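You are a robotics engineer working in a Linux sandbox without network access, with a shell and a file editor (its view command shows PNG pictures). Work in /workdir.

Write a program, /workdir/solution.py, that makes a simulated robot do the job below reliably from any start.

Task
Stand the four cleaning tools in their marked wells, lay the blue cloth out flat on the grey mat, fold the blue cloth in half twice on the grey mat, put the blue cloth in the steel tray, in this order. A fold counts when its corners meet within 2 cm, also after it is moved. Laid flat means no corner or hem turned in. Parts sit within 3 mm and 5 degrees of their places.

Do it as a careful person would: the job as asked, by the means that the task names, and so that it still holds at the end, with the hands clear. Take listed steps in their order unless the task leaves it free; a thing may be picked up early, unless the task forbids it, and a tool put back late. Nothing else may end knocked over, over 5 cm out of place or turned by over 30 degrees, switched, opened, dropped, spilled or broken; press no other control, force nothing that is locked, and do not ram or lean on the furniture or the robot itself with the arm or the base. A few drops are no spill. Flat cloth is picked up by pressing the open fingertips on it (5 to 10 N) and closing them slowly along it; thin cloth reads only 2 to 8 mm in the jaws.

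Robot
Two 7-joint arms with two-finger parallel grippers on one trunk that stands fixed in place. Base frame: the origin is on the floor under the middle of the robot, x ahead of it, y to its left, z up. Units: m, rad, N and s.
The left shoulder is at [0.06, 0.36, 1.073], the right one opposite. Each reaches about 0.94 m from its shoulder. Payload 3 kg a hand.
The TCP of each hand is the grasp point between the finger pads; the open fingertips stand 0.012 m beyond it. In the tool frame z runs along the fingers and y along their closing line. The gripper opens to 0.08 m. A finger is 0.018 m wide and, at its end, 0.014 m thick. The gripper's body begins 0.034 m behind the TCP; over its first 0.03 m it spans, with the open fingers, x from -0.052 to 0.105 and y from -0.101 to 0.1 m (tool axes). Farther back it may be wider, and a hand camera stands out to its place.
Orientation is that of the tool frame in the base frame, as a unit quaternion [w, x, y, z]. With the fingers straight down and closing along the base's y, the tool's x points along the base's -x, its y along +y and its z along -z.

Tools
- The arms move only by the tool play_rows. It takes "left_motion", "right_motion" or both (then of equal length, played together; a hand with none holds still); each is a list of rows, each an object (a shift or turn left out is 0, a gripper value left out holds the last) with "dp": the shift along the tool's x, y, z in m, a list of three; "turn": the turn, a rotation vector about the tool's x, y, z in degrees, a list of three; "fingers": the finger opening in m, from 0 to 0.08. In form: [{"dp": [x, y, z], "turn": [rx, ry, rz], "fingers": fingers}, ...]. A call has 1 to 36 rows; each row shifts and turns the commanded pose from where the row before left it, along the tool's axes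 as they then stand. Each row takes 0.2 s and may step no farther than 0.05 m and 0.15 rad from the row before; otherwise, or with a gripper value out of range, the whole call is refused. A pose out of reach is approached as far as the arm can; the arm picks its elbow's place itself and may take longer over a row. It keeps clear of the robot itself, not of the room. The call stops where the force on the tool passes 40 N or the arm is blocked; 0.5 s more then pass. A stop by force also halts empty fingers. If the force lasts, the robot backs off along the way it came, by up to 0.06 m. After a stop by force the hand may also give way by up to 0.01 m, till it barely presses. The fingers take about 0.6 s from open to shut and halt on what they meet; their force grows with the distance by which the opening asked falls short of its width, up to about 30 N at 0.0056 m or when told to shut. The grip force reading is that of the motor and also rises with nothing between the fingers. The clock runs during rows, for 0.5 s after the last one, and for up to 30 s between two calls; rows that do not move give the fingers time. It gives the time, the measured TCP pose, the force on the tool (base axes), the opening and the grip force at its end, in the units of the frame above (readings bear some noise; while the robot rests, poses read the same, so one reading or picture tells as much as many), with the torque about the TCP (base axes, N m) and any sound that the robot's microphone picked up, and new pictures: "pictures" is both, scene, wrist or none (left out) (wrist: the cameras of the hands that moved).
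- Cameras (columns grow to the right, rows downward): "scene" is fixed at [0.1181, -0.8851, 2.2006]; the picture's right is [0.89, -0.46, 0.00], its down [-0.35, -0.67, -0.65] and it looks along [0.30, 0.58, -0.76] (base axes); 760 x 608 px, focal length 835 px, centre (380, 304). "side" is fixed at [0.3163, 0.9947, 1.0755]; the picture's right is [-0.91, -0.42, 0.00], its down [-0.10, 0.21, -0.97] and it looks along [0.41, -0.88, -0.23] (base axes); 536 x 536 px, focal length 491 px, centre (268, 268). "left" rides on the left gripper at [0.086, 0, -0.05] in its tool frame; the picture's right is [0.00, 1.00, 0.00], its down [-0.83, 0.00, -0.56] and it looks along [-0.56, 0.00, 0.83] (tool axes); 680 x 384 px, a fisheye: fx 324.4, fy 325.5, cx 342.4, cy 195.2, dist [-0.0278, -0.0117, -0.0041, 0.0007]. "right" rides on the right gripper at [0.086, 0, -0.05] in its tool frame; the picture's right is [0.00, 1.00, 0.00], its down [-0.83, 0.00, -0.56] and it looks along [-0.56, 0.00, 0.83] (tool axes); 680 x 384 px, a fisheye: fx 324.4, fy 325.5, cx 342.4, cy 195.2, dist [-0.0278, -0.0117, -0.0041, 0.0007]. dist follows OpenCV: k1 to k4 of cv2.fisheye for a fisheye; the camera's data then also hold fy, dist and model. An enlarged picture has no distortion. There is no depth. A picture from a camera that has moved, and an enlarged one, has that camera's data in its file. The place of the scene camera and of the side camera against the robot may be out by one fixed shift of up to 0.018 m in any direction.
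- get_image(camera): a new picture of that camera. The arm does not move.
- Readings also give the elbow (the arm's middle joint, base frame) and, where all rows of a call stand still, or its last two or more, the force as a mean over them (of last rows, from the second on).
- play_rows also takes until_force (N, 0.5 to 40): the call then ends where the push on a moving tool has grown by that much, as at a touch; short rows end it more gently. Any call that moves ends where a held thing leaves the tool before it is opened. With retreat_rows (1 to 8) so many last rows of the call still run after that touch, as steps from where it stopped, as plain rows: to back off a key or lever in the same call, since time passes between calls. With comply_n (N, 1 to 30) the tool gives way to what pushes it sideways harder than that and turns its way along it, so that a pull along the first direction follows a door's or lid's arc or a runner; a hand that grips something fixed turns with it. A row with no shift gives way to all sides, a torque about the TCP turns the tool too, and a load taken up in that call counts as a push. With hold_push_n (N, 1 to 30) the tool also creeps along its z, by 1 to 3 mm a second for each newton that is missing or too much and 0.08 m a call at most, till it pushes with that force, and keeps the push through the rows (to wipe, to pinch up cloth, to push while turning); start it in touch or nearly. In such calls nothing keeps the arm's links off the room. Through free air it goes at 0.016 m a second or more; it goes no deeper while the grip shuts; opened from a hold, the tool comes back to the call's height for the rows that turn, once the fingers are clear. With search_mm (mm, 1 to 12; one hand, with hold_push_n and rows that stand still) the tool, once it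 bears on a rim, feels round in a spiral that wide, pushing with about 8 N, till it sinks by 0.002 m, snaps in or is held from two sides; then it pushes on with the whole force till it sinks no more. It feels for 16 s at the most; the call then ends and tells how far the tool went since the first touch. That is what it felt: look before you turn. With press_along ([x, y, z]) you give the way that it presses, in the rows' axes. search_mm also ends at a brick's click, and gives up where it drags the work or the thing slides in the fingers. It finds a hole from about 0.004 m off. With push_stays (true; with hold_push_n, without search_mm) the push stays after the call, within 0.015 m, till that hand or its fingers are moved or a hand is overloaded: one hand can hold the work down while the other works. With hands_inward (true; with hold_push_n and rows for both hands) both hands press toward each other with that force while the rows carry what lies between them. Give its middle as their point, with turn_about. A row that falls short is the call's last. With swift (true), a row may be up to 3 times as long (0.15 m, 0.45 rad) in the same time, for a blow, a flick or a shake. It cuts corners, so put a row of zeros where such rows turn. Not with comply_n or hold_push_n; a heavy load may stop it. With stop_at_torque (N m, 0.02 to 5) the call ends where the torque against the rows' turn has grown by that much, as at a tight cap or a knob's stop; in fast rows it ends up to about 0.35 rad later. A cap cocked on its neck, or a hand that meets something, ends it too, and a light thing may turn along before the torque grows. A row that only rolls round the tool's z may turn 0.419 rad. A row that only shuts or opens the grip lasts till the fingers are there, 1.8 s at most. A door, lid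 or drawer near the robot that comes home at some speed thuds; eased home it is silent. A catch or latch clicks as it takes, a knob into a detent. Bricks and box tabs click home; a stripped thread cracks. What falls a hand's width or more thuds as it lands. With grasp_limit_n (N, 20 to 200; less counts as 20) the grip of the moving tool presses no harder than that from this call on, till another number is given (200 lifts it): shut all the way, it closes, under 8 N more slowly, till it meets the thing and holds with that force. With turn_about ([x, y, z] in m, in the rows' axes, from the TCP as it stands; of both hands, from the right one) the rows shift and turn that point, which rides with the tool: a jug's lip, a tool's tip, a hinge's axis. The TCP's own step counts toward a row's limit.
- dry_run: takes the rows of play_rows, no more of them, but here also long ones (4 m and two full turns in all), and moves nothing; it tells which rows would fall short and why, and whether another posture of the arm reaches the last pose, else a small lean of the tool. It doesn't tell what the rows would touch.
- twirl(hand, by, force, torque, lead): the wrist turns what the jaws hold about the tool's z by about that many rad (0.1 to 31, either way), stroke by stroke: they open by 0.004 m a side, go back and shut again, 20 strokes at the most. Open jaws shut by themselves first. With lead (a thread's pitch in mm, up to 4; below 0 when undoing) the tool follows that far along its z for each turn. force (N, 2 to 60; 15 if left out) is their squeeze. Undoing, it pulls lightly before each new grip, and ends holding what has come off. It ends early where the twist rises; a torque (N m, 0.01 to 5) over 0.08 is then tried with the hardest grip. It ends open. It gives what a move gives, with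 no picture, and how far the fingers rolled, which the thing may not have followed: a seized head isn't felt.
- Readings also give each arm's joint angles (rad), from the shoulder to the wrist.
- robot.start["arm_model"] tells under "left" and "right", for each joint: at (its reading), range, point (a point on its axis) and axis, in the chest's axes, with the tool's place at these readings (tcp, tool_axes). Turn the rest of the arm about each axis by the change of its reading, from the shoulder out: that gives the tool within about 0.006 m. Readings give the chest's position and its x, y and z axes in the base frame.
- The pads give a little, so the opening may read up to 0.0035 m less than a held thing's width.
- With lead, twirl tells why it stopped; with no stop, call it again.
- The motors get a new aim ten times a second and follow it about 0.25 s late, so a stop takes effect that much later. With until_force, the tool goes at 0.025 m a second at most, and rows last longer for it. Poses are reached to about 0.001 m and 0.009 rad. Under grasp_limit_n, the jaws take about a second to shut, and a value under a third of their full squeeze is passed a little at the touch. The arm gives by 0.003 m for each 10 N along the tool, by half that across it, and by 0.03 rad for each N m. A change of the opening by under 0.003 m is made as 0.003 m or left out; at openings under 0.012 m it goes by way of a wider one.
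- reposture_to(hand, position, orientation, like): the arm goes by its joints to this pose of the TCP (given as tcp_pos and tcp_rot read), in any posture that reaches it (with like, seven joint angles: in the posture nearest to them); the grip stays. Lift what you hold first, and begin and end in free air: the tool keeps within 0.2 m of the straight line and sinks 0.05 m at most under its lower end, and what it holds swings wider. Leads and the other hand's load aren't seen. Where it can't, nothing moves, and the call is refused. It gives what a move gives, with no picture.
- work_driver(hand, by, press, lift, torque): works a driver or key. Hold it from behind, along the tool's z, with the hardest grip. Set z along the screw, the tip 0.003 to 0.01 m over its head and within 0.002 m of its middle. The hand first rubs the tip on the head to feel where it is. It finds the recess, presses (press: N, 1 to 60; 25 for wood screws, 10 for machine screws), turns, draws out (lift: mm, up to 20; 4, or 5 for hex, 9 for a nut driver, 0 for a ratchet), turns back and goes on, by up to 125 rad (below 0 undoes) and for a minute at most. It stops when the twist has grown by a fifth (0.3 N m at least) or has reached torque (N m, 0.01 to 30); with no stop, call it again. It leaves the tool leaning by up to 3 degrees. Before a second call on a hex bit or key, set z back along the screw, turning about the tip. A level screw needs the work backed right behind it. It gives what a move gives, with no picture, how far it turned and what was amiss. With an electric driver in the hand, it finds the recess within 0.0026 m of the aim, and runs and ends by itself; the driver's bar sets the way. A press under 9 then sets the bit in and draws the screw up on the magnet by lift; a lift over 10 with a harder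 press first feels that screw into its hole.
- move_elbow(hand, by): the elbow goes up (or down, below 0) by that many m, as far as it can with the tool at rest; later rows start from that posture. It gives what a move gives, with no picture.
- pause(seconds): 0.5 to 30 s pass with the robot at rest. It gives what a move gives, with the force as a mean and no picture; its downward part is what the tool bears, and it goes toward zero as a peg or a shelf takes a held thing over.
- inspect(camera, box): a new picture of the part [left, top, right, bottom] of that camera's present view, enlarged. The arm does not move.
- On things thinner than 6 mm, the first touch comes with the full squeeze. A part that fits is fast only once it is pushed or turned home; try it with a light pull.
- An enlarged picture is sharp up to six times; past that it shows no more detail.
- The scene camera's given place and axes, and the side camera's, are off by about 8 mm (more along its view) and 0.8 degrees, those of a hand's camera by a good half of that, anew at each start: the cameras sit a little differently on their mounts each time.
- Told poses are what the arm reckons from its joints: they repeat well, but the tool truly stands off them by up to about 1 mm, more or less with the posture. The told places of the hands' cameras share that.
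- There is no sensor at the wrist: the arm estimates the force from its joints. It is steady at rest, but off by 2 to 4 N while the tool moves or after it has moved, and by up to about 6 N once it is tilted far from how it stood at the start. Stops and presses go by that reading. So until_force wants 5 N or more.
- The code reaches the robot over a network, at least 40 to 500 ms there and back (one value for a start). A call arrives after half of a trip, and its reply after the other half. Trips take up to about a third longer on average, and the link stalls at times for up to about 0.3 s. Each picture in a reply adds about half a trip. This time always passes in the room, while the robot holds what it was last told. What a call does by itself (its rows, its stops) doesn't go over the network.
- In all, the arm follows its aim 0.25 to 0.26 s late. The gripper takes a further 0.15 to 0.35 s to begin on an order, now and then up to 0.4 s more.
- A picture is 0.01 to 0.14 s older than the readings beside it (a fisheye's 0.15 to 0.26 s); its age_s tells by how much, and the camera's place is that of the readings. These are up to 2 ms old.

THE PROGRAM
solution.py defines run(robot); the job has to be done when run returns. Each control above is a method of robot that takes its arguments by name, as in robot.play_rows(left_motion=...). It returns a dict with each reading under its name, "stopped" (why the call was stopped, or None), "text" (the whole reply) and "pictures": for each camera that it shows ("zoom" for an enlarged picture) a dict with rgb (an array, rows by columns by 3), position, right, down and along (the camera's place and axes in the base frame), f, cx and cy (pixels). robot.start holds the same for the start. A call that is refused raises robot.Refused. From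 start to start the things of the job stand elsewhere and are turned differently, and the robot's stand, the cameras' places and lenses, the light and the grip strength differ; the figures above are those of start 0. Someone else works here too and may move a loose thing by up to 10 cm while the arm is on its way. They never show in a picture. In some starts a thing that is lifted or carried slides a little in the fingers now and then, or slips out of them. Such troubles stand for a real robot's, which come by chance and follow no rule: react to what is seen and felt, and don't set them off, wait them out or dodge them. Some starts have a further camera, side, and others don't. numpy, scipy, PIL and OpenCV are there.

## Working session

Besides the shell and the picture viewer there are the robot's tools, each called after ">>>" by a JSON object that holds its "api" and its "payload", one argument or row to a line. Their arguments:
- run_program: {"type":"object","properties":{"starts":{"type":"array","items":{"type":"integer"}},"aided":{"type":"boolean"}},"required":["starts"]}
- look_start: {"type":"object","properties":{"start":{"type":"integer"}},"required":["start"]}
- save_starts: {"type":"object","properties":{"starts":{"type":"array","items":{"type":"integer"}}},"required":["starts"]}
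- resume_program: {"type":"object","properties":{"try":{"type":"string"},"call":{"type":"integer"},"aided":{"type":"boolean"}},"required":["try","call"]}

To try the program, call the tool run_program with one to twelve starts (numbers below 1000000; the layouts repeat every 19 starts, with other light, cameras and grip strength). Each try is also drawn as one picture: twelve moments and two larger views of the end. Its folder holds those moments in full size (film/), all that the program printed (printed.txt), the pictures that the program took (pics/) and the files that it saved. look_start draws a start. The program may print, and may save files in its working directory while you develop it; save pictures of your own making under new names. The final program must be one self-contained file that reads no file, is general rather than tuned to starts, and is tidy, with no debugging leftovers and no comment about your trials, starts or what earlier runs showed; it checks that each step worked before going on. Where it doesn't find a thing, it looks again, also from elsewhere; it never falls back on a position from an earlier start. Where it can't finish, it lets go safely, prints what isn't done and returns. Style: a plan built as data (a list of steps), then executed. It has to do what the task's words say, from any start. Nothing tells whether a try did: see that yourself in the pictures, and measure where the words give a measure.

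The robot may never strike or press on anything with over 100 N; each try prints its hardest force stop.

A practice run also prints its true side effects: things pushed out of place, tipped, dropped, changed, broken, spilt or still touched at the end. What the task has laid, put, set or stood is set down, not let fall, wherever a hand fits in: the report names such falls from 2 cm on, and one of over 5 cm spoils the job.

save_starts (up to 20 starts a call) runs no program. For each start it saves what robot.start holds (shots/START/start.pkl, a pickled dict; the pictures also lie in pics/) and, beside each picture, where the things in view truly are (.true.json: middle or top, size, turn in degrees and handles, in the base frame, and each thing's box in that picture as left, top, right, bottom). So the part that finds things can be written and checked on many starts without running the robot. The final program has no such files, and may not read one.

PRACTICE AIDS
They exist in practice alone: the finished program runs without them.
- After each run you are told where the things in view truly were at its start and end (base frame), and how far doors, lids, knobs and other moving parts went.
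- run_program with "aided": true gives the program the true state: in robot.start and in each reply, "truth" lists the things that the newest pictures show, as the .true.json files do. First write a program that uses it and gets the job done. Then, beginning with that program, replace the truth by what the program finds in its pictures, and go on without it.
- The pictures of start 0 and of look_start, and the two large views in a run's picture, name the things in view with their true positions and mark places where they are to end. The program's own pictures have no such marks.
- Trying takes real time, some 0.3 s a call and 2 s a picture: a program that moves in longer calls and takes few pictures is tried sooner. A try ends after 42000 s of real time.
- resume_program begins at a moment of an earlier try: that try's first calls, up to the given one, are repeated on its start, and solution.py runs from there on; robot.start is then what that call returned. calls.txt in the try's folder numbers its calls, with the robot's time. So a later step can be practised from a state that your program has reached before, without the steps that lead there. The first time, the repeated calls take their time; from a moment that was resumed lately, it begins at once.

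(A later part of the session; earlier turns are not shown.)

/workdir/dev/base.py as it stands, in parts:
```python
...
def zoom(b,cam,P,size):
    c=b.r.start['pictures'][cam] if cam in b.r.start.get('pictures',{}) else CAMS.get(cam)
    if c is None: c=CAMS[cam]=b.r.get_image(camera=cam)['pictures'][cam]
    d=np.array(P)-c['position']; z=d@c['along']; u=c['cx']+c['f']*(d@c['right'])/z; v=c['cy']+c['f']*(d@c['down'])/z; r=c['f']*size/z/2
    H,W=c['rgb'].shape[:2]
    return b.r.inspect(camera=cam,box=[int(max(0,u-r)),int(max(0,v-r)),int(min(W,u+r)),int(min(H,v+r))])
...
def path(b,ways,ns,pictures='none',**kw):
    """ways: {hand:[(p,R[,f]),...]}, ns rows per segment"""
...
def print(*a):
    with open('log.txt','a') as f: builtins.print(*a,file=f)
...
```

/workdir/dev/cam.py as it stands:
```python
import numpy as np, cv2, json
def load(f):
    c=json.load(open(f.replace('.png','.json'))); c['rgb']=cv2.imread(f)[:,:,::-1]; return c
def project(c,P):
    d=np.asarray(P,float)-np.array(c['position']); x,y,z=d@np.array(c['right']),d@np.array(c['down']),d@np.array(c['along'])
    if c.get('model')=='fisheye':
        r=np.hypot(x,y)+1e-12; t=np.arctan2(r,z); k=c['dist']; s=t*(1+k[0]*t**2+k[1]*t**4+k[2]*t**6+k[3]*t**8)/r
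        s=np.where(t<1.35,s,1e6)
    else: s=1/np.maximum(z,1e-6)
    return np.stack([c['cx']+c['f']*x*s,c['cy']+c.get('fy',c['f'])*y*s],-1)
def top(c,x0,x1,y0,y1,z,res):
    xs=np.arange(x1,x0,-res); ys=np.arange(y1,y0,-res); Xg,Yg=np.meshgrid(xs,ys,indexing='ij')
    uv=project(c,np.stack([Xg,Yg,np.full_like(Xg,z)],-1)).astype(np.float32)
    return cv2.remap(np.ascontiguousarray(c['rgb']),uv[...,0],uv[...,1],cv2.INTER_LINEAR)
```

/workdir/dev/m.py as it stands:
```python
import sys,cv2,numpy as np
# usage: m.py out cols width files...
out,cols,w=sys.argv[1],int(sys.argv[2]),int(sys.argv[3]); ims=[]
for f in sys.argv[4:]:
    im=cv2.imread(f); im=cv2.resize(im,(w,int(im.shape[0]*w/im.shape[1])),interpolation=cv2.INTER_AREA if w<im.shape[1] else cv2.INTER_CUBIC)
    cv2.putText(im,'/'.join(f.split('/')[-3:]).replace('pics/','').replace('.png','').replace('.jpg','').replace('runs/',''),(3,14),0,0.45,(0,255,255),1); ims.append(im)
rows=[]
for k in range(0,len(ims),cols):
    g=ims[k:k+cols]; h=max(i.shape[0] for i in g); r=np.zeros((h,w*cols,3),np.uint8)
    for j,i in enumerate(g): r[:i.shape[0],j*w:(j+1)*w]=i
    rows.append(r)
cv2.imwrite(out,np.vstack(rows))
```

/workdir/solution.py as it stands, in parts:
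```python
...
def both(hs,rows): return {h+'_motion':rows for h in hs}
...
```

>>> {"api": "run_program", "payload": {
  "starts": [0,4,16],
  "aided": true
}}

```text
start 0: the program ran to its end; ended at 23 s after 17 calls; force stops 0; side effects: none; picture: runs/028_start0/film.png
truly, at the start (base frame, m): dust blower middle [0.562, 0.526, 0.797], turned 94.0 degrees; dropper bottle middle [0.863, 0.533, 0.785], turned 16.0 degrees; swab tube middle [0.635, 0.5, 0.789], turned -106.0 degrees; lens brush middle [0.76, 0.489, 0.791], turned -67.0 degrees; blue cloth middle [0.635, -0.203, 0.746], its own corners [[0.568, -0.313, 0.741], [0.723, -0.351, 0.741], [0.626, -0.121, 0.749], [0.561, -0.05, 0.741]], 51% lying open; grey mat top [0.718, 0.165, 0.742], turned -90.0 degrees; steel tray top [0.863, -0.16, 0.744], turned -90.0 degrees
truly, at the end (base frame, m): dust blower middle [0.562, 0.526, 0.797], turned 94.0 degrees; dropper bottle middle [0.863, 0.533, 0.785], turned 16.0 degrees; swab tube middle [0.635, 0.5, 0.789], turned -106.0 degrees; lens brush middle [0.76, 0.489, 0.791], turned -67.0 degrees; blue cloth middle [0.635, -0.203, 0.746], its own corners [[0.568, -0.313, 0.741], [0.723, -0.351, 0.741], [0.626, -0.121, 0.749], [0.561, -0.05, 0.741]], 51% lying open; grey mat top [0.718, 0.165, 0.742], turned -90.0 degrees; steel tray top [0.863, -0.16, 0.744], turned -90.0 degrees; leaflet middle [1.055, 0.297, 0.873], turned -89.0 degrees

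start 4: the program ran to its end; ended at 22 s after 17 calls; force stops 0; side effects: none; picture: runs/028_start4/film.png
truly, at the start (base frame, m): dust blower middle [0.569, 0.405, 0.797], turned 84.0 degrees; dropper bottle middle [0.563, 0.329, 0.785], turned 33.0 degrees; swab tube middle [0.782, 0.365, 0.789], turned -86.0 degrees; lens brush middle [0.655, 0.413, 0.791], turned -71.0 degrees; blue cloth middle [0.621, -0.301, 0.746], its own corners [[0.561, -0.415, 0.741], [0.718, -0.443, 0.741], [0.607, -0.22, 0.749], [0.539, -0.152, 0.741]], 51% lying open; grey mat top [0.718, 0.065, 0.742], turned -90.0 degrees; steel tray top [0.863, -0.26, 0.744], turned -90.0 degrees; thumb nut middle [0.718, 0.598, 0.746], turned 90.0 degrees; thumb nut middle [0.788, 0.598, 0.746], turned 90.0 degrees
truly, at the end (base frame, m): dust blower middle [0.569, 0.405, 0.797], turned 84.0 degrees; dropper bottle middle [0.563, 0.329, 0.785], turned 33.0 degrees; swab tube middle [0.782, 0.365, 0.789], turned -86.0 degrees; lens brush middle [0.655, 0.413, 0.791], turned -71.0 degrees; blue cloth middle [0.621, -0.301, 0.746], its own corners [[0.561, -0.415, 0.741], [0.718, -0.443, 0.741], [0.607, -0.22, 0.749], [0.539, -0.152, 0.741]], 51% lying open; grey mat top [0.718, 0.065, 0.742], turned -90.0 degrees; steel tray top [0.863, -0.26, 0.744], turned -90.0 degrees; leaflet middle [1.024, 0.209, 0.873], turned -90.0 degrees

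start 16: the program ran to its end; ended at 20 s after 17 calls; force stops 0; side effects: none; picture: runs/028_start16/film.png
truly, at the start (base frame, m): dust blower middle [0.798, 0.401, 0.797], turned -98.0 degrees; dropper bottle middle [0.575, 0.422, 0.785], turned -39.0 degrees; swab tube middle [0.715, 0.407, 0.789], turned -115.0 degrees; lens brush middle [0.655, 0.399, 0.791], turned -92.0 degrees; blue cloth middle [0.564, -0.316, 0.746], its own corners [[0.494, -0.427, 0.741], [0.649, -0.465, 0.741], [0.557, -0.234, 0.748], [0.493, -0.161, 0.741]], 51% lying open; grey mat top [0.668, 0.065, 0.742], turned -90.0 degrees; steel tray top [0.813, -0.26, 0.744], turned -90.0 degrees; steel tray middle [0.813, -0.26, 0.752], turned -90.0 degrees
truly, at the end (base frame, m): dust blower middle [0.798, 0.401, 0.797], turned -98.0 degrees; dropper bottle middle [0.575, 0.422, 0.785], turned -39.0 degrees; swab tube middle [0.715, 0.407, 0.789], turned -115.0 degrees; lens brush middle [0.655, 0.399, 0.791], turned -92.0 degrees; blue cloth middle [0.564, -0.316, 0.746], its own corners [[0.494, -0.427, 0.741], [0.649, -0.465, 0.741], [0.557, -0.234, 0.748], [0.493, -0.161, 0.741]], 51% lying open; grey mat top [0.668, 0.065, 0.742], turned -90.0 degrees; steel tray top [0.813, -0.26, 0.744], turned -90.0 degrees; leaflet middle [1.01, 0.239, 0.873], turned -92.0 degrees; thumb nut middle [0.668, 0.598, 0.746], turned 90.0 degrees
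```

```bash
cd /workdir; head -c 1500 runs/028_start0/log.txt; ls runs/028_start0/pics/*.png | xargs -n1 basename | tr '\n' ' '; python3 - <<'EOF'
import glob,cv2,numpy as np
fs=sorted(glob.glob('/workdir/runs/028_start0/pics/*zoom.png'))
a=np.hstack([cv2.resize(cv2.imread(f),(400,400),interpolation=cv2.INTER_AREA) for f in fs[-4:]])
b=np.hstack([cv2.resize(cv2.imread(f),(800,590),interpolation=cv2.INTER_AREA) for f in fs[:2]])
print([cv2.imread(f).shape for f in fs])
cv2.imwrite('/tmp/a.png',np.vstack([a,b]))
EOF
```

```text
[{'name': 'dust blower', 'centre': [0.562, 0.526, 0.797], 'size': [0.047, 0.047, 0.115], 'yaw': 94.0, 'tilt': 0, 'foot_top_z': [0.74, 0.855]}, {'name': 'dropper bottle', 'centre': [0.863, 0.533, 0.785], 'size': [0.03, 0.03, 0.09], 'yaw': 16.0, 'tilt': 0, 'foot_top_z': [0.74, 0.83]}, {'name': 'swab tube', 'centre': [0.635, 0.5, 0.789], 'size': [0.024, 0.024, 0.098], 'yaw': -106.0, 'tilt': 0, 'foot_top_z': [0.74, 0.838]}, {'name': 'lens brush', 'centre': [0.76, 0.489, 0.791], 'size': [0.016, 0.016, 0.103], 'yaw': -67.0, 'tilt': 0, 'foot_top_z': [0.74, 0.843]}, {'name': 'blue cloth', 'centre': [0.635, -0.203, 0.746], 'corners': [[0.561, -0.05, 0.741], [0.568, -0.313, 0.741], [0.723, -0.351, 0.741], [0.667, -0.087, 0.748]], 'top_z': 0.763, 'own_corners': [[0.568, -0.313, 0.741], [0.723, -0.351, 0.741], [0.626, -0.121, 0.749], [0.561, -0.05, 0.741]], 'lies_open': 0.51}, {'name': 'grey mat', 'top': [0.718, 0.165, 0.742], 'size': [0.35, 0.36], 'yaw': -90.0}, {'name': 'steel tray', 'top': [0.863, -0.16, 0.744], 'size': [0.204, 0.204], 'yaw': -90.0}]
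000_left.png 000_right.png 000_scene.png 000_side.png 002_left.png 003_right.png 004_left.png 006_left.png 007_left.png 009_left.png 010_left.png 013_left.png 014_zoom.png 015_left.png 016_zoom.png 017_zoom.png 018_zoom.png 019_zoom.png 020_zoom.png [(680, 680, 3), (680, 680, 3), (536, 536, 3), (536, 536, 3), (536, 536, 3), (536, 536, 3)]
```

View /tmp/a.png

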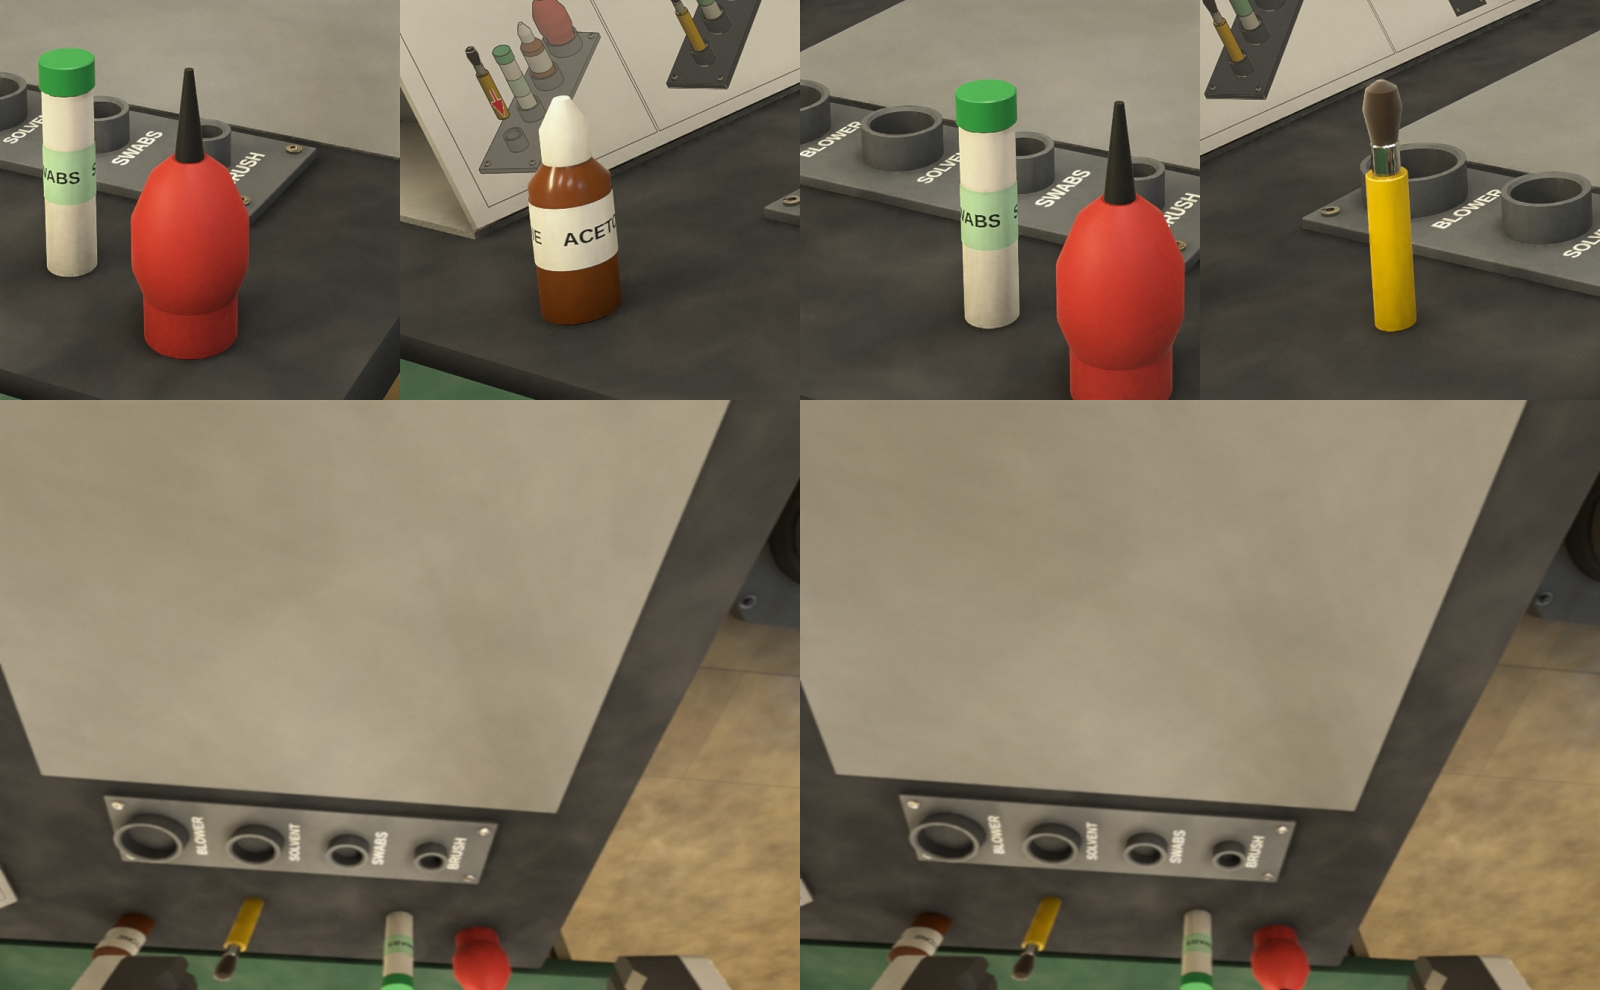

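```bash
cd /workdir; python3 dev/m.py /tmp/a.png 2 680 runs/028_start0/pics/002_left.png runs/028_start0/pics/003_right.png runs/028_start16/pics/004_left.png runs/028_start16/pics/006_left.png runs/028_start4/pics/007_left.png runs/028_start4/pics/010_left.png; cut -c1-200 runs/028_start0/calls.txt | head -20; python3 - <<'EOF'
import pickle,numpy as np
for s in range(19):
    d=pickle.load(open(f'/workdir/shots/{s}/start.pkl','rb')); print(s,d['left_tcp_pos'],d['left_tcp_rot'],d['right_tcp_pos'],d['right_tcp_rot'])
EOF
```

```text
1 2.3 s play_rows
2 4.2 s play_rows
3 4.5 s get_image
4 6.5 s play_rows
5 9.9 s play_rows
6 13.3 s play_rows
7 17.2 s play_rows
8 18.3 s play_rows
9 19.3 s play_rows
10 20.2 s play_rows
11 20.5 s inspect
12 21.5 s play_rows
13 21.8 s inspect
14 22.2 s inspect
15 22.5 s inspect
16 22.8 s inspect
17 23.1 s inspect
0 [0.5193, 0.3698, 1.0893] [0.0, 0.0, 1.0, 0.0] [0.4064, -0.0592, 1.0787] [0.0, 0.0, 1.0, 0.0]
1 [0.2573, 0.7308, 1.0117] [0.0, -0.001, 1.0, -0.002] [0.5673, -0.0144, 1.01] [0.0, 0.0, 1.0, 0.0]
2 [0.3321, 0.6796, 1.0758] [0.0, 0.0, 1.0, 0.0] [0.4928, -0.1898, 1.0666] [-0.001, 0.001, 1.0, 0.0]
3 [0.2827, 0.716, 0.9964] [0.0, -0.001, 1.0, 0.0] [0.5194, -0.0648, 0.995] [0.0, 0.0, 1.0, 0.0]
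4 [0.6174, 0.3152, 1.047] [0.0, 0.0, 1.0, 0.0] [0.5189, -0.1741, 1.0613] [0.001, 0.0, 1.0, 0.0]
5 [0.5262, 0.3526, 1.0872] [0.0, 0.0, 1.0, 0.0] [0.5226, -0.0386, 1.0805] [0.001, 0.0, 1.0, 0.0]
6 [0.3082, 0.6989, 1.0368] [0.0, 0.001, 1.0, 0.001] [0.6777, -0.1631, 1.0258] [0.0, 0.0, 1.0, 0.0]
7 [0.5031, 0.2654, 1.0407] [-0.001, -0.001, 1.0, 0.0] [0.5224, -0.1127, 1.0129] [0.0, 0.0, 1.0, -0.001]
8 [0.5002, 0.3535, 1.0074] [0.0, -0.001, 1.0, 0.0] [0.5073, -0.1721, 1.02] [0.0, 0.0, 1.0, 0.0]
9 [0.5072, 0.4426, 1.081] [0.0, 0.0, 1.0, 0.0] [0.483, -0.0461, 1.0066] [0.0, 0.0, 1.0, 0.0]
10 [0.5836, 0.3386, 1.084] [0.0, 0.0, 1.0, 0.001] [0.5667, -0.1115, 1.0897] [0.0, -0.001, 1.0, 0.0]
11 [0.5966, 0.3441, 1.0358] [0.0, 0.0, 1.0, 0.0] [0.5971, -0.1871, 1.0125] [0.0, -0.001, 1.0, 0.0]
12 [0.4429, 0.37, 1.006] [0.0, 0.0, 1.0, 0.0] [0.5568, -0.0927, 0.9831] [0.0, 0.0, 1.0, 0.0]
13 [0.3276, 0.6834, 1.0623] [-0.001, -0.001, 1.0, 0.0] [0.6221, -0.1566, 1.0226] [0.0, 0.0, 1.0, 0.0]
14 [0.5083, 0.4482, 1.0035] [0.0, 0.0, 1.0, 0.0] [0.519, -0.0161, 1.0403] [0.0, -0.001, 1.0, 0.001]
15 [0.5583, 0.373, 1.0254] [0.0, 0.0, 1.0, 0.0] [0.4826, -0.0493, 0.9897] [0.0, -0.001, 1.0, 0.0]
16 [0.5227, 0.3036, 1.0922] [0.0, 0.0, 1.0, 0.0] [0.6431, -0.1282, 1.08] [0.0, -0.001, 1.0, 0.0]
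17 [0.5339, 0.4301, 1.0062] [0.0, 0.0, 1.0, 0.0] [0.4822, -0.0509, 1.0051] [0.001, -0.002, 1.0, 0.0]
18 [0.517, 0.3097, 1.0837] [0.0, 0.0, 1.0, 0.0] [0.5262, -0.1161, 1.0443] [0.0, 0.0, 1.0, 0.0]
```

View /tmp/a.png

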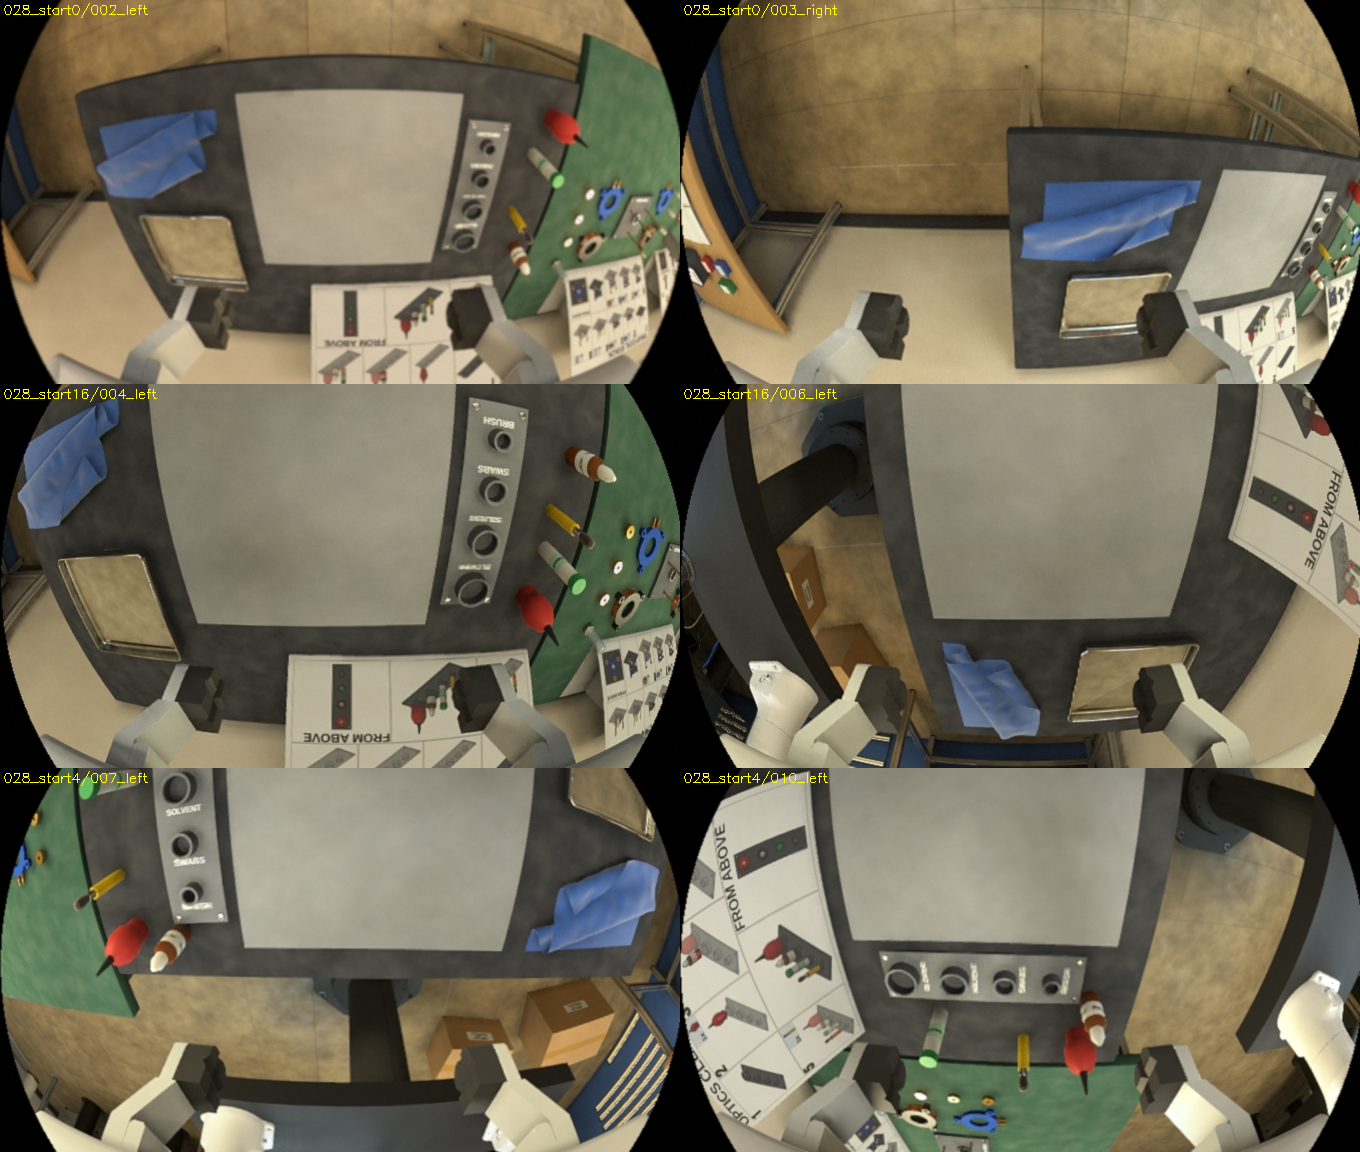

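```bash
cd /workdir; cat runs/02[1-7]_start*/log.txt | grep -oE "STOP .*" | sed -E 's/[0-9.]+/N/g' | sort | uniq -c | cut -c1-250; cat runs/02[3-7]_start*/log.txt | grep -E "^     \['" | sed -E 's/[0-9.]+/N/g' | sort | uniq -c | sort -rn | cut -c1-220 | head; python3 - <<'EOF'
import sys,glob; sys.path.insert(0,'dev')
from cam import *
fs=sorted(glob.glob('runs/028_start0/pics/*zoom.png'))[-4:]
P=[(0.562,0.526),(0.863,0.533),(0.635,0.5),(0.76,0.489)]; ims=[]
for f,p in zip(fs,P):
    c=load(f); d=np.array(p)-c['position'][:2]; d/=np.linalg.norm(d); s=np.array([d[1],-d[0],0])
    a,h=np.meshgrid(np.arange(-0.04,0.04,0.0002),np.arange(0.135,-0.025,-0.0002))
    uv=project(c,np.r_[p,0.74]+a[...,None]*s+h[...,None]*np.array([0,0,1])).astype(np.float32)
    im=cv2.remap(np.ascontiguousarray(c['rgb']),uv[...,0],uv[...,1],cv2.INTER_LINEAR)
    for k in range(25,800,50): cv2.line(im,(0,k),(400,k),(0,255,255),1) if 0 else [cv2.circle(im,(j,k),1,(0,255,255),-1) for j in range(0,400,25)]
    ims.append(im)
cv2.imwrite('/tmp/a.png',np.hstack(ims)[:,:,::-1])
EOF
```

```text
      6 STOP stopped in row N (left hand): the held thing left the tool; the commanded pose is now the measured one
      2 STOP stopped in row N (right hand): the force on the tool passed its limit at N N (the readings are from after the stop); the commanded pose is now the measured one
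      7 STOP stopped in row N (right hand): the held thing left the tool; the commanded pose is now the measured one
     25      ['stops so far: N, the hardest at N N']
      4      ['stopped in row N (right hand): the held thing left the tool; the commanded pose is now the measured one']
      4      ['stopped in row N (left hand): the held thing left the tool; the commanded pose is now the measured one']
      4      ['right hand out of reach, approached as far as the arm can: row N (row N: the arm is stretched; short by N m and N rad)']
      2      ['stops so far: N, the hardest at N N', 'stopped in row N (right hand): the force on the tool passed its limit at N N (the readings are from after the stop); the commanded pose is now the measured one']
```

View /tmp/a.png

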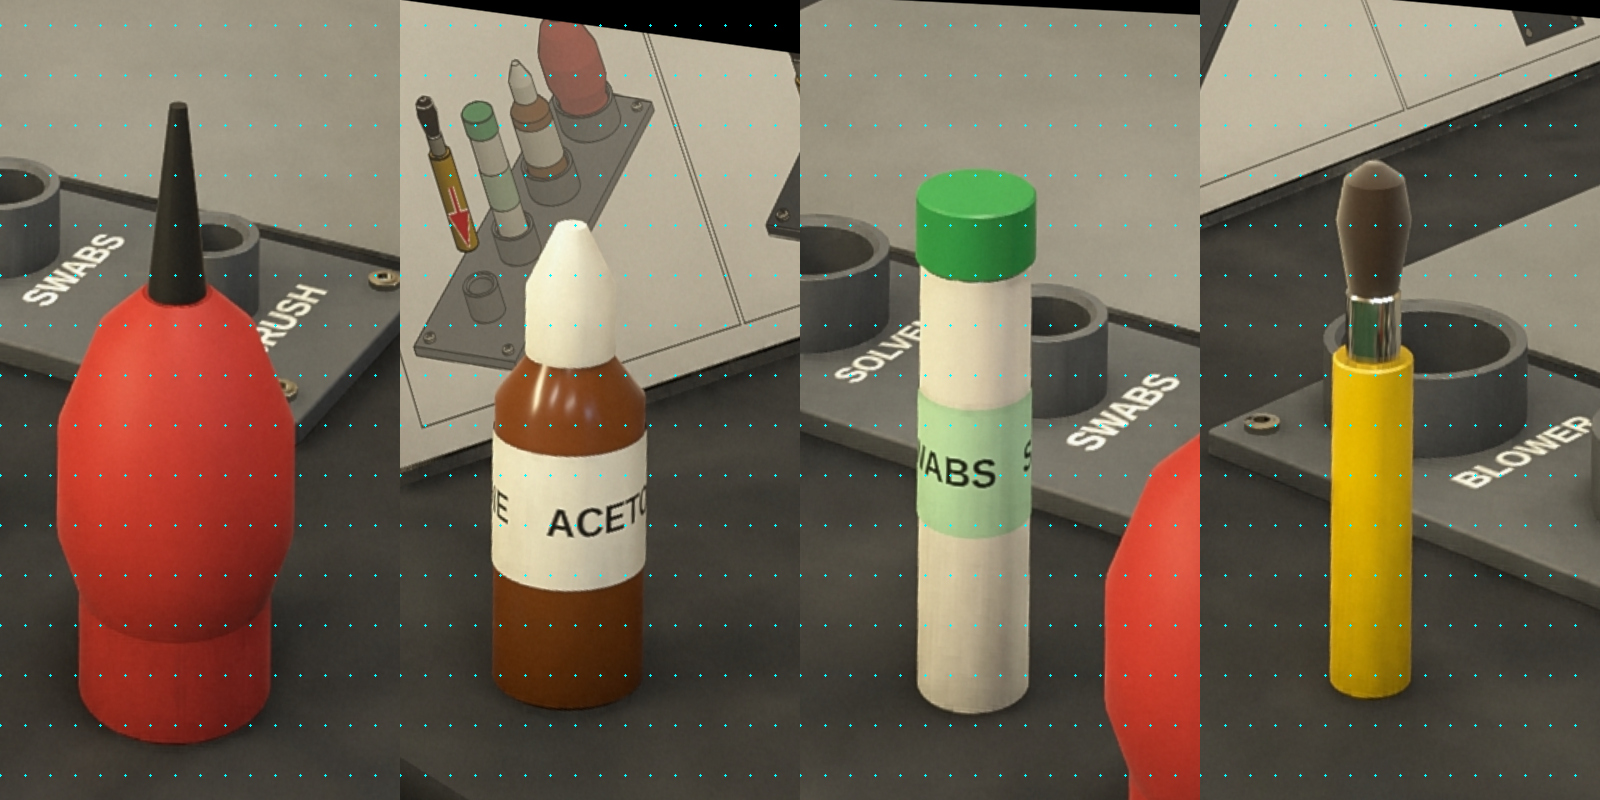

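```bash
mkdir -p /workdir/dev/p; cd /workdir/dev/p; cat > 10_core.py <<'EOF'
"""Stands four cleaning tools in their wells, then lays out, folds and puts away a cloth.

Places are given as (x, y, height): x and y in the robot's base frame, the height above the
bench top. Lengths are in metres and angles in degrees. All is found with the hand cameras.
"""
import itertools
import re
from dataclasses import dataclass, field

import cv2
import numpy as np
from scipy.optimize import least_squares
from scipy.spatial.transform import Rotation

X, Y, Z = np.eye(3)
HANDS = ("left", "right")
SIDE = {"left": 1, "right": -1}

SHOULDER = {hand: np.array([0.06, 0.36 * SIDE[hand], 1.073]) for hand in HANDS}
WRIST_REACH = 0.708             # farthest distance of the wrist from the shoulder
FINGERTIP = 0.012               # the fingertips stand this far beyond the TCP
USUAL_BENCH_HEIGHT = 0.74       # where the search for the bench top begins
WIDE_OPEN = 0.08


class Trouble(Exception):
    """A step did not work out."""


# ---------------------------------------------------------------------------- geometry

def vec(*values):
    return np.array(values, float)


def unit(v):
    return v / np.linalg.norm(v)


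def level(p):
    """The point of the bench top under p."""
    return vec(p[0], p[1], 0)


def apart(p, q):
    """Distance as seen from above."""
    return float(np.hypot(p[0] - q[0], p[1] - q[1]))


def heading(angle):
    return vec(np.cos(np.radians(angle)), np.sin(np.radians(angle)), 0)


def bearing(v):
    return float(np.degrees(np.arctan2(v[1], v[0])))


def wrap(angle, period=360):
    return (angle + period / 2) % period - period / 2


def turned(rotation_vector):
    return Rotation.from_rotvec(rotation_vector, degrees=True).as_matrix()


@dataclass(frozen=True)
class Pose:
    """A hand's pose. At yaw 0 the fingers close along y and the camera is on the near side;
    the tilt is a level rotation vector that swings the fingers away from straight down."""
    at: np.ndarray
    yaw: float
    tilt: np.ndarray = field(default_factory=lambda: np.zeros(3))

    @property
    def axes(self):
        return turned(self.tilt) @ turned(self.yaw * Z) @ np.diag([-1.0, 1.0, -1.0])

    def to(self, at):
        return Pose(at, self.yaw, self.tilt)

    def moved(self, shift):
        return self.to(self.at + shift)

    def at_height(self, height):
        return self.to(level(self.at) + height * Z)

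    def leant(self, angle, toward):
        """The same pose with the fingers swung by an angle toward a bearing."""
        return Pose(self.at, self.yaw, self.tilt + angle * np.cross(heading(toward), Z))

    def blend(self, other, share):
        return Pose(self.at + share * (other.at - self.at),
                    self.yaw + share * (other.yaw - self.yaw),
                    self.tilt + share * (other.tilt - self.tilt))


# ---------------------------------------------------------------------------- cameras

class View:
    """A picture of a hand camera, with the correction of that camera's mount."""

    def __init__(self, arms, hand, picture):
        self.arms, self.hand, self.picture = arms, hand, picture
        self.tool_axes = arms.pose(hand).axes
        self.rgb = np.asarray(picture["rgb"], np.float32)

    def camera(self):
        """The camera's place, and its axes (right, down, along) as columns."""
        mount, told = self.arms.mount[self.hand], self.picture
        place = told["position"] + self.tool_axes @ mount[:3] - self.arms.bench_height * Z
        axes = np.column_stack([told["right"], told["down"], told["along"]])
        return place, turned(self.tool_axes @ mount[3:]) @ axes

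    def _lens(self, angle):
        return angle * np.polyval([*self.picture["dist"][::-1], 1], angle ** 2)

    def pixels(self, points):
        place, axes = self.camera()
        x, y, z = np.moveaxis((points - place) @ axes, -1, 0)
        radius = np.hypot(x, y) + 1e-12
        scale = self._lens(np.minimum(np.arctan2(radius, z), 1.3)) / radius
        told = self.picture
        return np.stack([told["cx"] + told["f"] * x * scale,
                         told["cy"] + told["fy"] * y * scale], -1)

    def rays(self, pixels):
        told = self.picture
        x, y = (pixels[..., 0] - told["cx"]) / told["f"], (pixels[..., 1] - told["cy"]) / told["fy"]
        radius = np.hypot(x, y) + 1e-12
        table = np.linspace(0, 1.3, 400)
        angle = np.interp(radius, self._lens(table), table)
        scale = np.sin(angle) / radius
        return np.stack([x * scale, y * scale, np.cos(angle)], -1) @ self.camera()[1].T

    def points(self, pixels, height):
        """Where the pixels' rays meet a level plane."""
        place, rays = self.camera()[0], self.rays(pixels)
        return place + rays * ((height - place[2]) / rays[..., 2])[..., None]

    def shows(self, points):
        """Which points lie inside the lens's circle and are not hidden by the hand."""
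        u, v = np.moveaxis(self.pixels(points), -1, 0)
        u, rows = u - self.picture["cx"], self.rgb.shape[0]
        return ((np.hypot(u, v - self.picture["cy"]) < 325) & (v > 2)
                & (v < np.where(abs(u) < 70, rows - 12, 268)))

    def colours(self, points):
        """White-balanced colours at a two-dimensional array of points."""
        u, v = np.moveaxis(self.pixels(points).astype(np.float32), -1, 0)
        return cv2.remap(self.rgb, u, v, cv2.INTER_LINEAR) / self.arms.grey[self.hand]


class Grid:
    """A level raster of points round a centre; rows run along x and columns along y."""

    def __init__(self, centre, reach_x, reach_y, step):
        self.step = step
        self.origin = centre - vec(reach_x, reach_y, 0)
        rows, columns = np.mgrid[:int(2 * reach_x / step) + 1, :int(2 * reach_y / step) + 1]
        self.points = self.place(rows, columns)

    def place(self, row, column):
        return self.origin + self.step * (np.multiply.outer(row, X) + np.multiply.outer(column, Y))

    def best(self, score):
        return self.place(*np.unravel_index(np.argmax(score), score.shape))


# ---------------------------------------------------------------------------- arms

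class Arms:
    """Moves both hands and takes their pictures."""

    def __init__(self, robot):
        self.robot, self.reply = robot, robot.start
        self.bench_height = USUAL_BENCH_HEIGHT
        self.mount = {hand: np.zeros(6) for hand in HANDS}
        self.grey = {hand: np.full(3, 140.0, np.float32) for hand in HANDS}
        self.yaw = dict.fromkeys(HANDS, 0.0)

    def pose(self, hand):
        w, x, y, z = self.reply[hand + "_tcp_rot"]
        axes = Rotation.from_quat([x, y, z, w]).as_matrix()
        swing = np.cross(-Z, axes[:, 2]) + 1e-12 * X
        tilt = unit(swing) * np.degrees(np.arctan2(np.linalg.norm(swing), -axes[2, 2]))
        yaw = self.yaw[hand] + wrap(bearing(turned(-tilt) @ -axes[:, 0]) - self.yaw[hand])
        return Pose(self.reply[hand + "_tcp_pos"] - self.bench_height * Z, yaw, tilt)

    def opening(self, hand):
        return self.reply[hand + "_opening"]

    def push(self, hand):
        return self.reply[hand + "_force"][2]

    def reaches(self, hand, pose, limit=WRIST_REACH):
        fingers = pose.axes[:, 2]
        arm = pose.at + self.bench_height * Z - 0.207 * fingers - SHOULDER[hand]
        along = arm @ fingers
        return np.hypot(along, np.linalg.norm(arm - along * fingers) - 0.088) < limit

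    @staticmethod
    def can_roll(hand, pose):
        """Whether the wrist's last joint allows this yaw, with some room to spare."""
        return -185 < SIDE[hand] * (pose.yaw - bearing(pose.at - SHOULDER[hand])) < 100

    def in_reach(self, hand, pose):
        """The pose, leant outward no more than the arm needs."""
        outward = bearing(pose.at - SHOULDER[hand])
        for angle in range(0, 50, 2):
            if self.reaches(hand, pose.leant(angle, outward)):
                break
        return pose.leant(angle, outward)

    def play(self, rows, pictures="none", persist=False, **options):
        """Plays rows for one hand or both. With persist, a stop skips only its own row."""
        done, total = 0, len(next(iter(rows.values())))
        while done < total:
            part = {hand + "_motion": motion[done:done + 36] for hand, motion in rows.items()}
            last = done + 36 >= total
            self.reply = self.robot.play_rows(**part, pictures=pictures if last else "none", **options)
            for hand in rows:
                self.yaw[hand] -= sum(row.get("turn", Z * 0)[2] for row in part[hand + "_motion"]) / 2
                self.yaw[hand] = self.pose(hand).yaw
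            stop = self.reply["stopped"]
            row = re.search(r"row (\d+)", stop or "")
            if stop and not persist:
                return stop
            done += int(row.group(1)) if row else 36
        return None

    def rows(self, ways, counts, fingers=None):
        """Rows that lead each hand through its poses, with at least so many rows a leg."""
        now = {hand: self.pose(hand) for hand in ways}
        rows = {hand: [] for hand in ways}
        for leg, count in enumerate(counts):
            for hand, way in ways.items():
                start, goal = now[hand], way[leg]
                angle = np.hypot(goal.yaw - start.yaw, np.linalg.norm(goal.tilt - start.tilt))
                count = max(count, int(np.linalg.norm(goal.at - start.at) / 0.048) + 1, int(angle / 7.5) + 1)
            for hand, way in ways.items():
                poses = [now[hand].blend(way[leg], k / count) for k in range(count + 1)]
                for before, after in zip(poses, poses[1:]):
                    turn = Rotation.from_matrix(before.axes.T @ after.axes).as_rotvec(degrees=True)
                    row = {"dp": (before.axes.T @ (after.at - before.at)).tolist(), "turn": turn.tolist()}
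                    rows[hand].append(row if fingers is None else {**row, "fingers": float(fingers)})
                now[hand] = way[leg]
        return rows

    def follow(self, ways, counts, fingers=None, **options):
        """Leads the hands through free air; a stop on the way is trouble."""
        stop = self.play(self.rows(ways, counts, fingers), **options)
        if stop:
            raise Trouble(stop)

    def move(self, goals, step=0.04, fingers=None, **options):
        count = max(np.linalg.norm(goal.at - self.pose(hand).at) for hand, goal in goals.items()) / step
        self.follow({hand: [goal] for hand, goal in goals.items()}, [int(count) + 1], fingers, **options)

    def rise(self, hands, height, fingers=None):
        low = [hand for hand in hands if self.pose(hand).at[2] < height - 0.005]
        if low:
            self.move({hand: self.in_reach(hand, self.pose(hand).at_height(height)) for hand in low},
                      0.03, fingers)

    def set_fingers(self, hands, opening, **options):
        self.play({hand: [{"fingers": float(opening)}] for hand in hands}, persist=True, **options)

    def press(self, hands, force):
        for _ in range(4):
            self.play({hand: [{}] * 4 for hand in hands}, persist=True, hold_push_n=force)
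            if min(self.push(hand) for hand in hands) > 0.75 * force:
                return

    def look(self, hand, pose=None):
        """A picture from where the hand is, or from a pose, with the fingers out of the way."""
        if pose is not None:
            self.move({hand: self.in_reach(hand, pose)}, 0.048, WIDE_OPEN)
        return View(self, hand, self.robot.get_image(camera=hand)["pictures"][hand])
EOF
cat > ../build.sh <<'EOF'
#!/bin/bash
# build.sh [extra dev file]: concatenates dev/p/*.py (and the extra) into solution.py
cd /workdir; python3 - "$@" <<'PY'
import glob,sys,ast
s='\n\n'.join(open(f).read().rstrip('\n')+'\n' for f in sorted(glob.glob('dev/p/*.py'))+sys.argv[1:])
ast.parse(s); open('solution.py','w').write(s); print(s.count('\n'),'lines')
PY
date
EOF
chmod +x ../build.sh
cat > ../x_collect.py <<'EOF'
import pickle
def run(robot):
    a=Arms(robot); T={t['name']:t for t in robot.start['truth']}; m=level(T['grey mat'].get('top') or T['grey mat']['centre']); out=[]
    def look(tag,h,p):
        v=a.look(h,p); out.append((tag,h,{k:(np.asarray(x) if k!='model' else x) for k,x in v.picture.items()},v.tool_axes,a.reply['text'].split('\n')[-2:],a.reply[h+'_joint angles']))
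    a.rise(HANDS,0.36)
    a.move({'right':Pose(vec(0.4,-0.36,0.38),0)})
    look('over','left',Pose(vec(0.5,0.18,0.41),0))
    look('cal','left',Pose(m+vec(-0.1,0.1,0.26),0))
    look('cal','left',Pose(m+vec(-0.04,0.16,0.26),80))
    look('cal','left',Pose(m+vec(-0.06,0.2,0.2),-10).leant(20,170))
    look('cal','left',Pose(m+vec(-0.03,0.2,0.26),-90).leant(20,90))
    look('cal','left',Pose(m+vec(-0.0,0.14,0.28),-175).leant(25,0))
    a.move({'left':Pose(m+vec(-0.25,0.33,0.3),-90)})
    look('cal','right',Pose(m+vec(-0.14,-0.14,0.26),0))
    look('cal','right',Pose(m+vec(-0.1,-0.06,0.24),-40))
    look('cal','right',Pose(m+vec(-0.08,-0.16,0.24),90).leant(20,-90))
    look('cal','right',Pose(m+vec(-0.0,-0.1,0.28),190).leant(25,20))
    pickle.dump((out,robot.start['truth']),open('views.pkl','wb'))
EOF
../build.sh dev/x_collect.py
```

```text
299 lines
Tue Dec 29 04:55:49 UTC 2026
```

```bash
cd /workdir; python3 - <<'EOF'
f='dev/p/10_core.py'; s=open(f).read()
s=s.replace('''        return View(self, hand, self.robot.get_image(camera=hand)["pictures"][hand])''','''        self.play({hand: [{}]}, pictures="wrist")
        return View(self, hand, self.reply["pictures"][hand])''')
s=s.replace('''            for hand in rows:
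                self.yaw[hand] -= sum(row.get("turn", Z * 0)[2] for row in part[hand + "_motion"]) / 2
''','''            for hand in rows:       # the yaw is counted on past half a turn, from the rows' middle
                self.yaw[hand] -= sum(row["turn"][2] for row in part[hand + "_motion"] if "turn" in row) / 2
''')
open(f,'w').write(s)
EOF
dev/build.sh dev/x_collect.py
```

```text
300 lines
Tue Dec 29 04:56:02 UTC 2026
```

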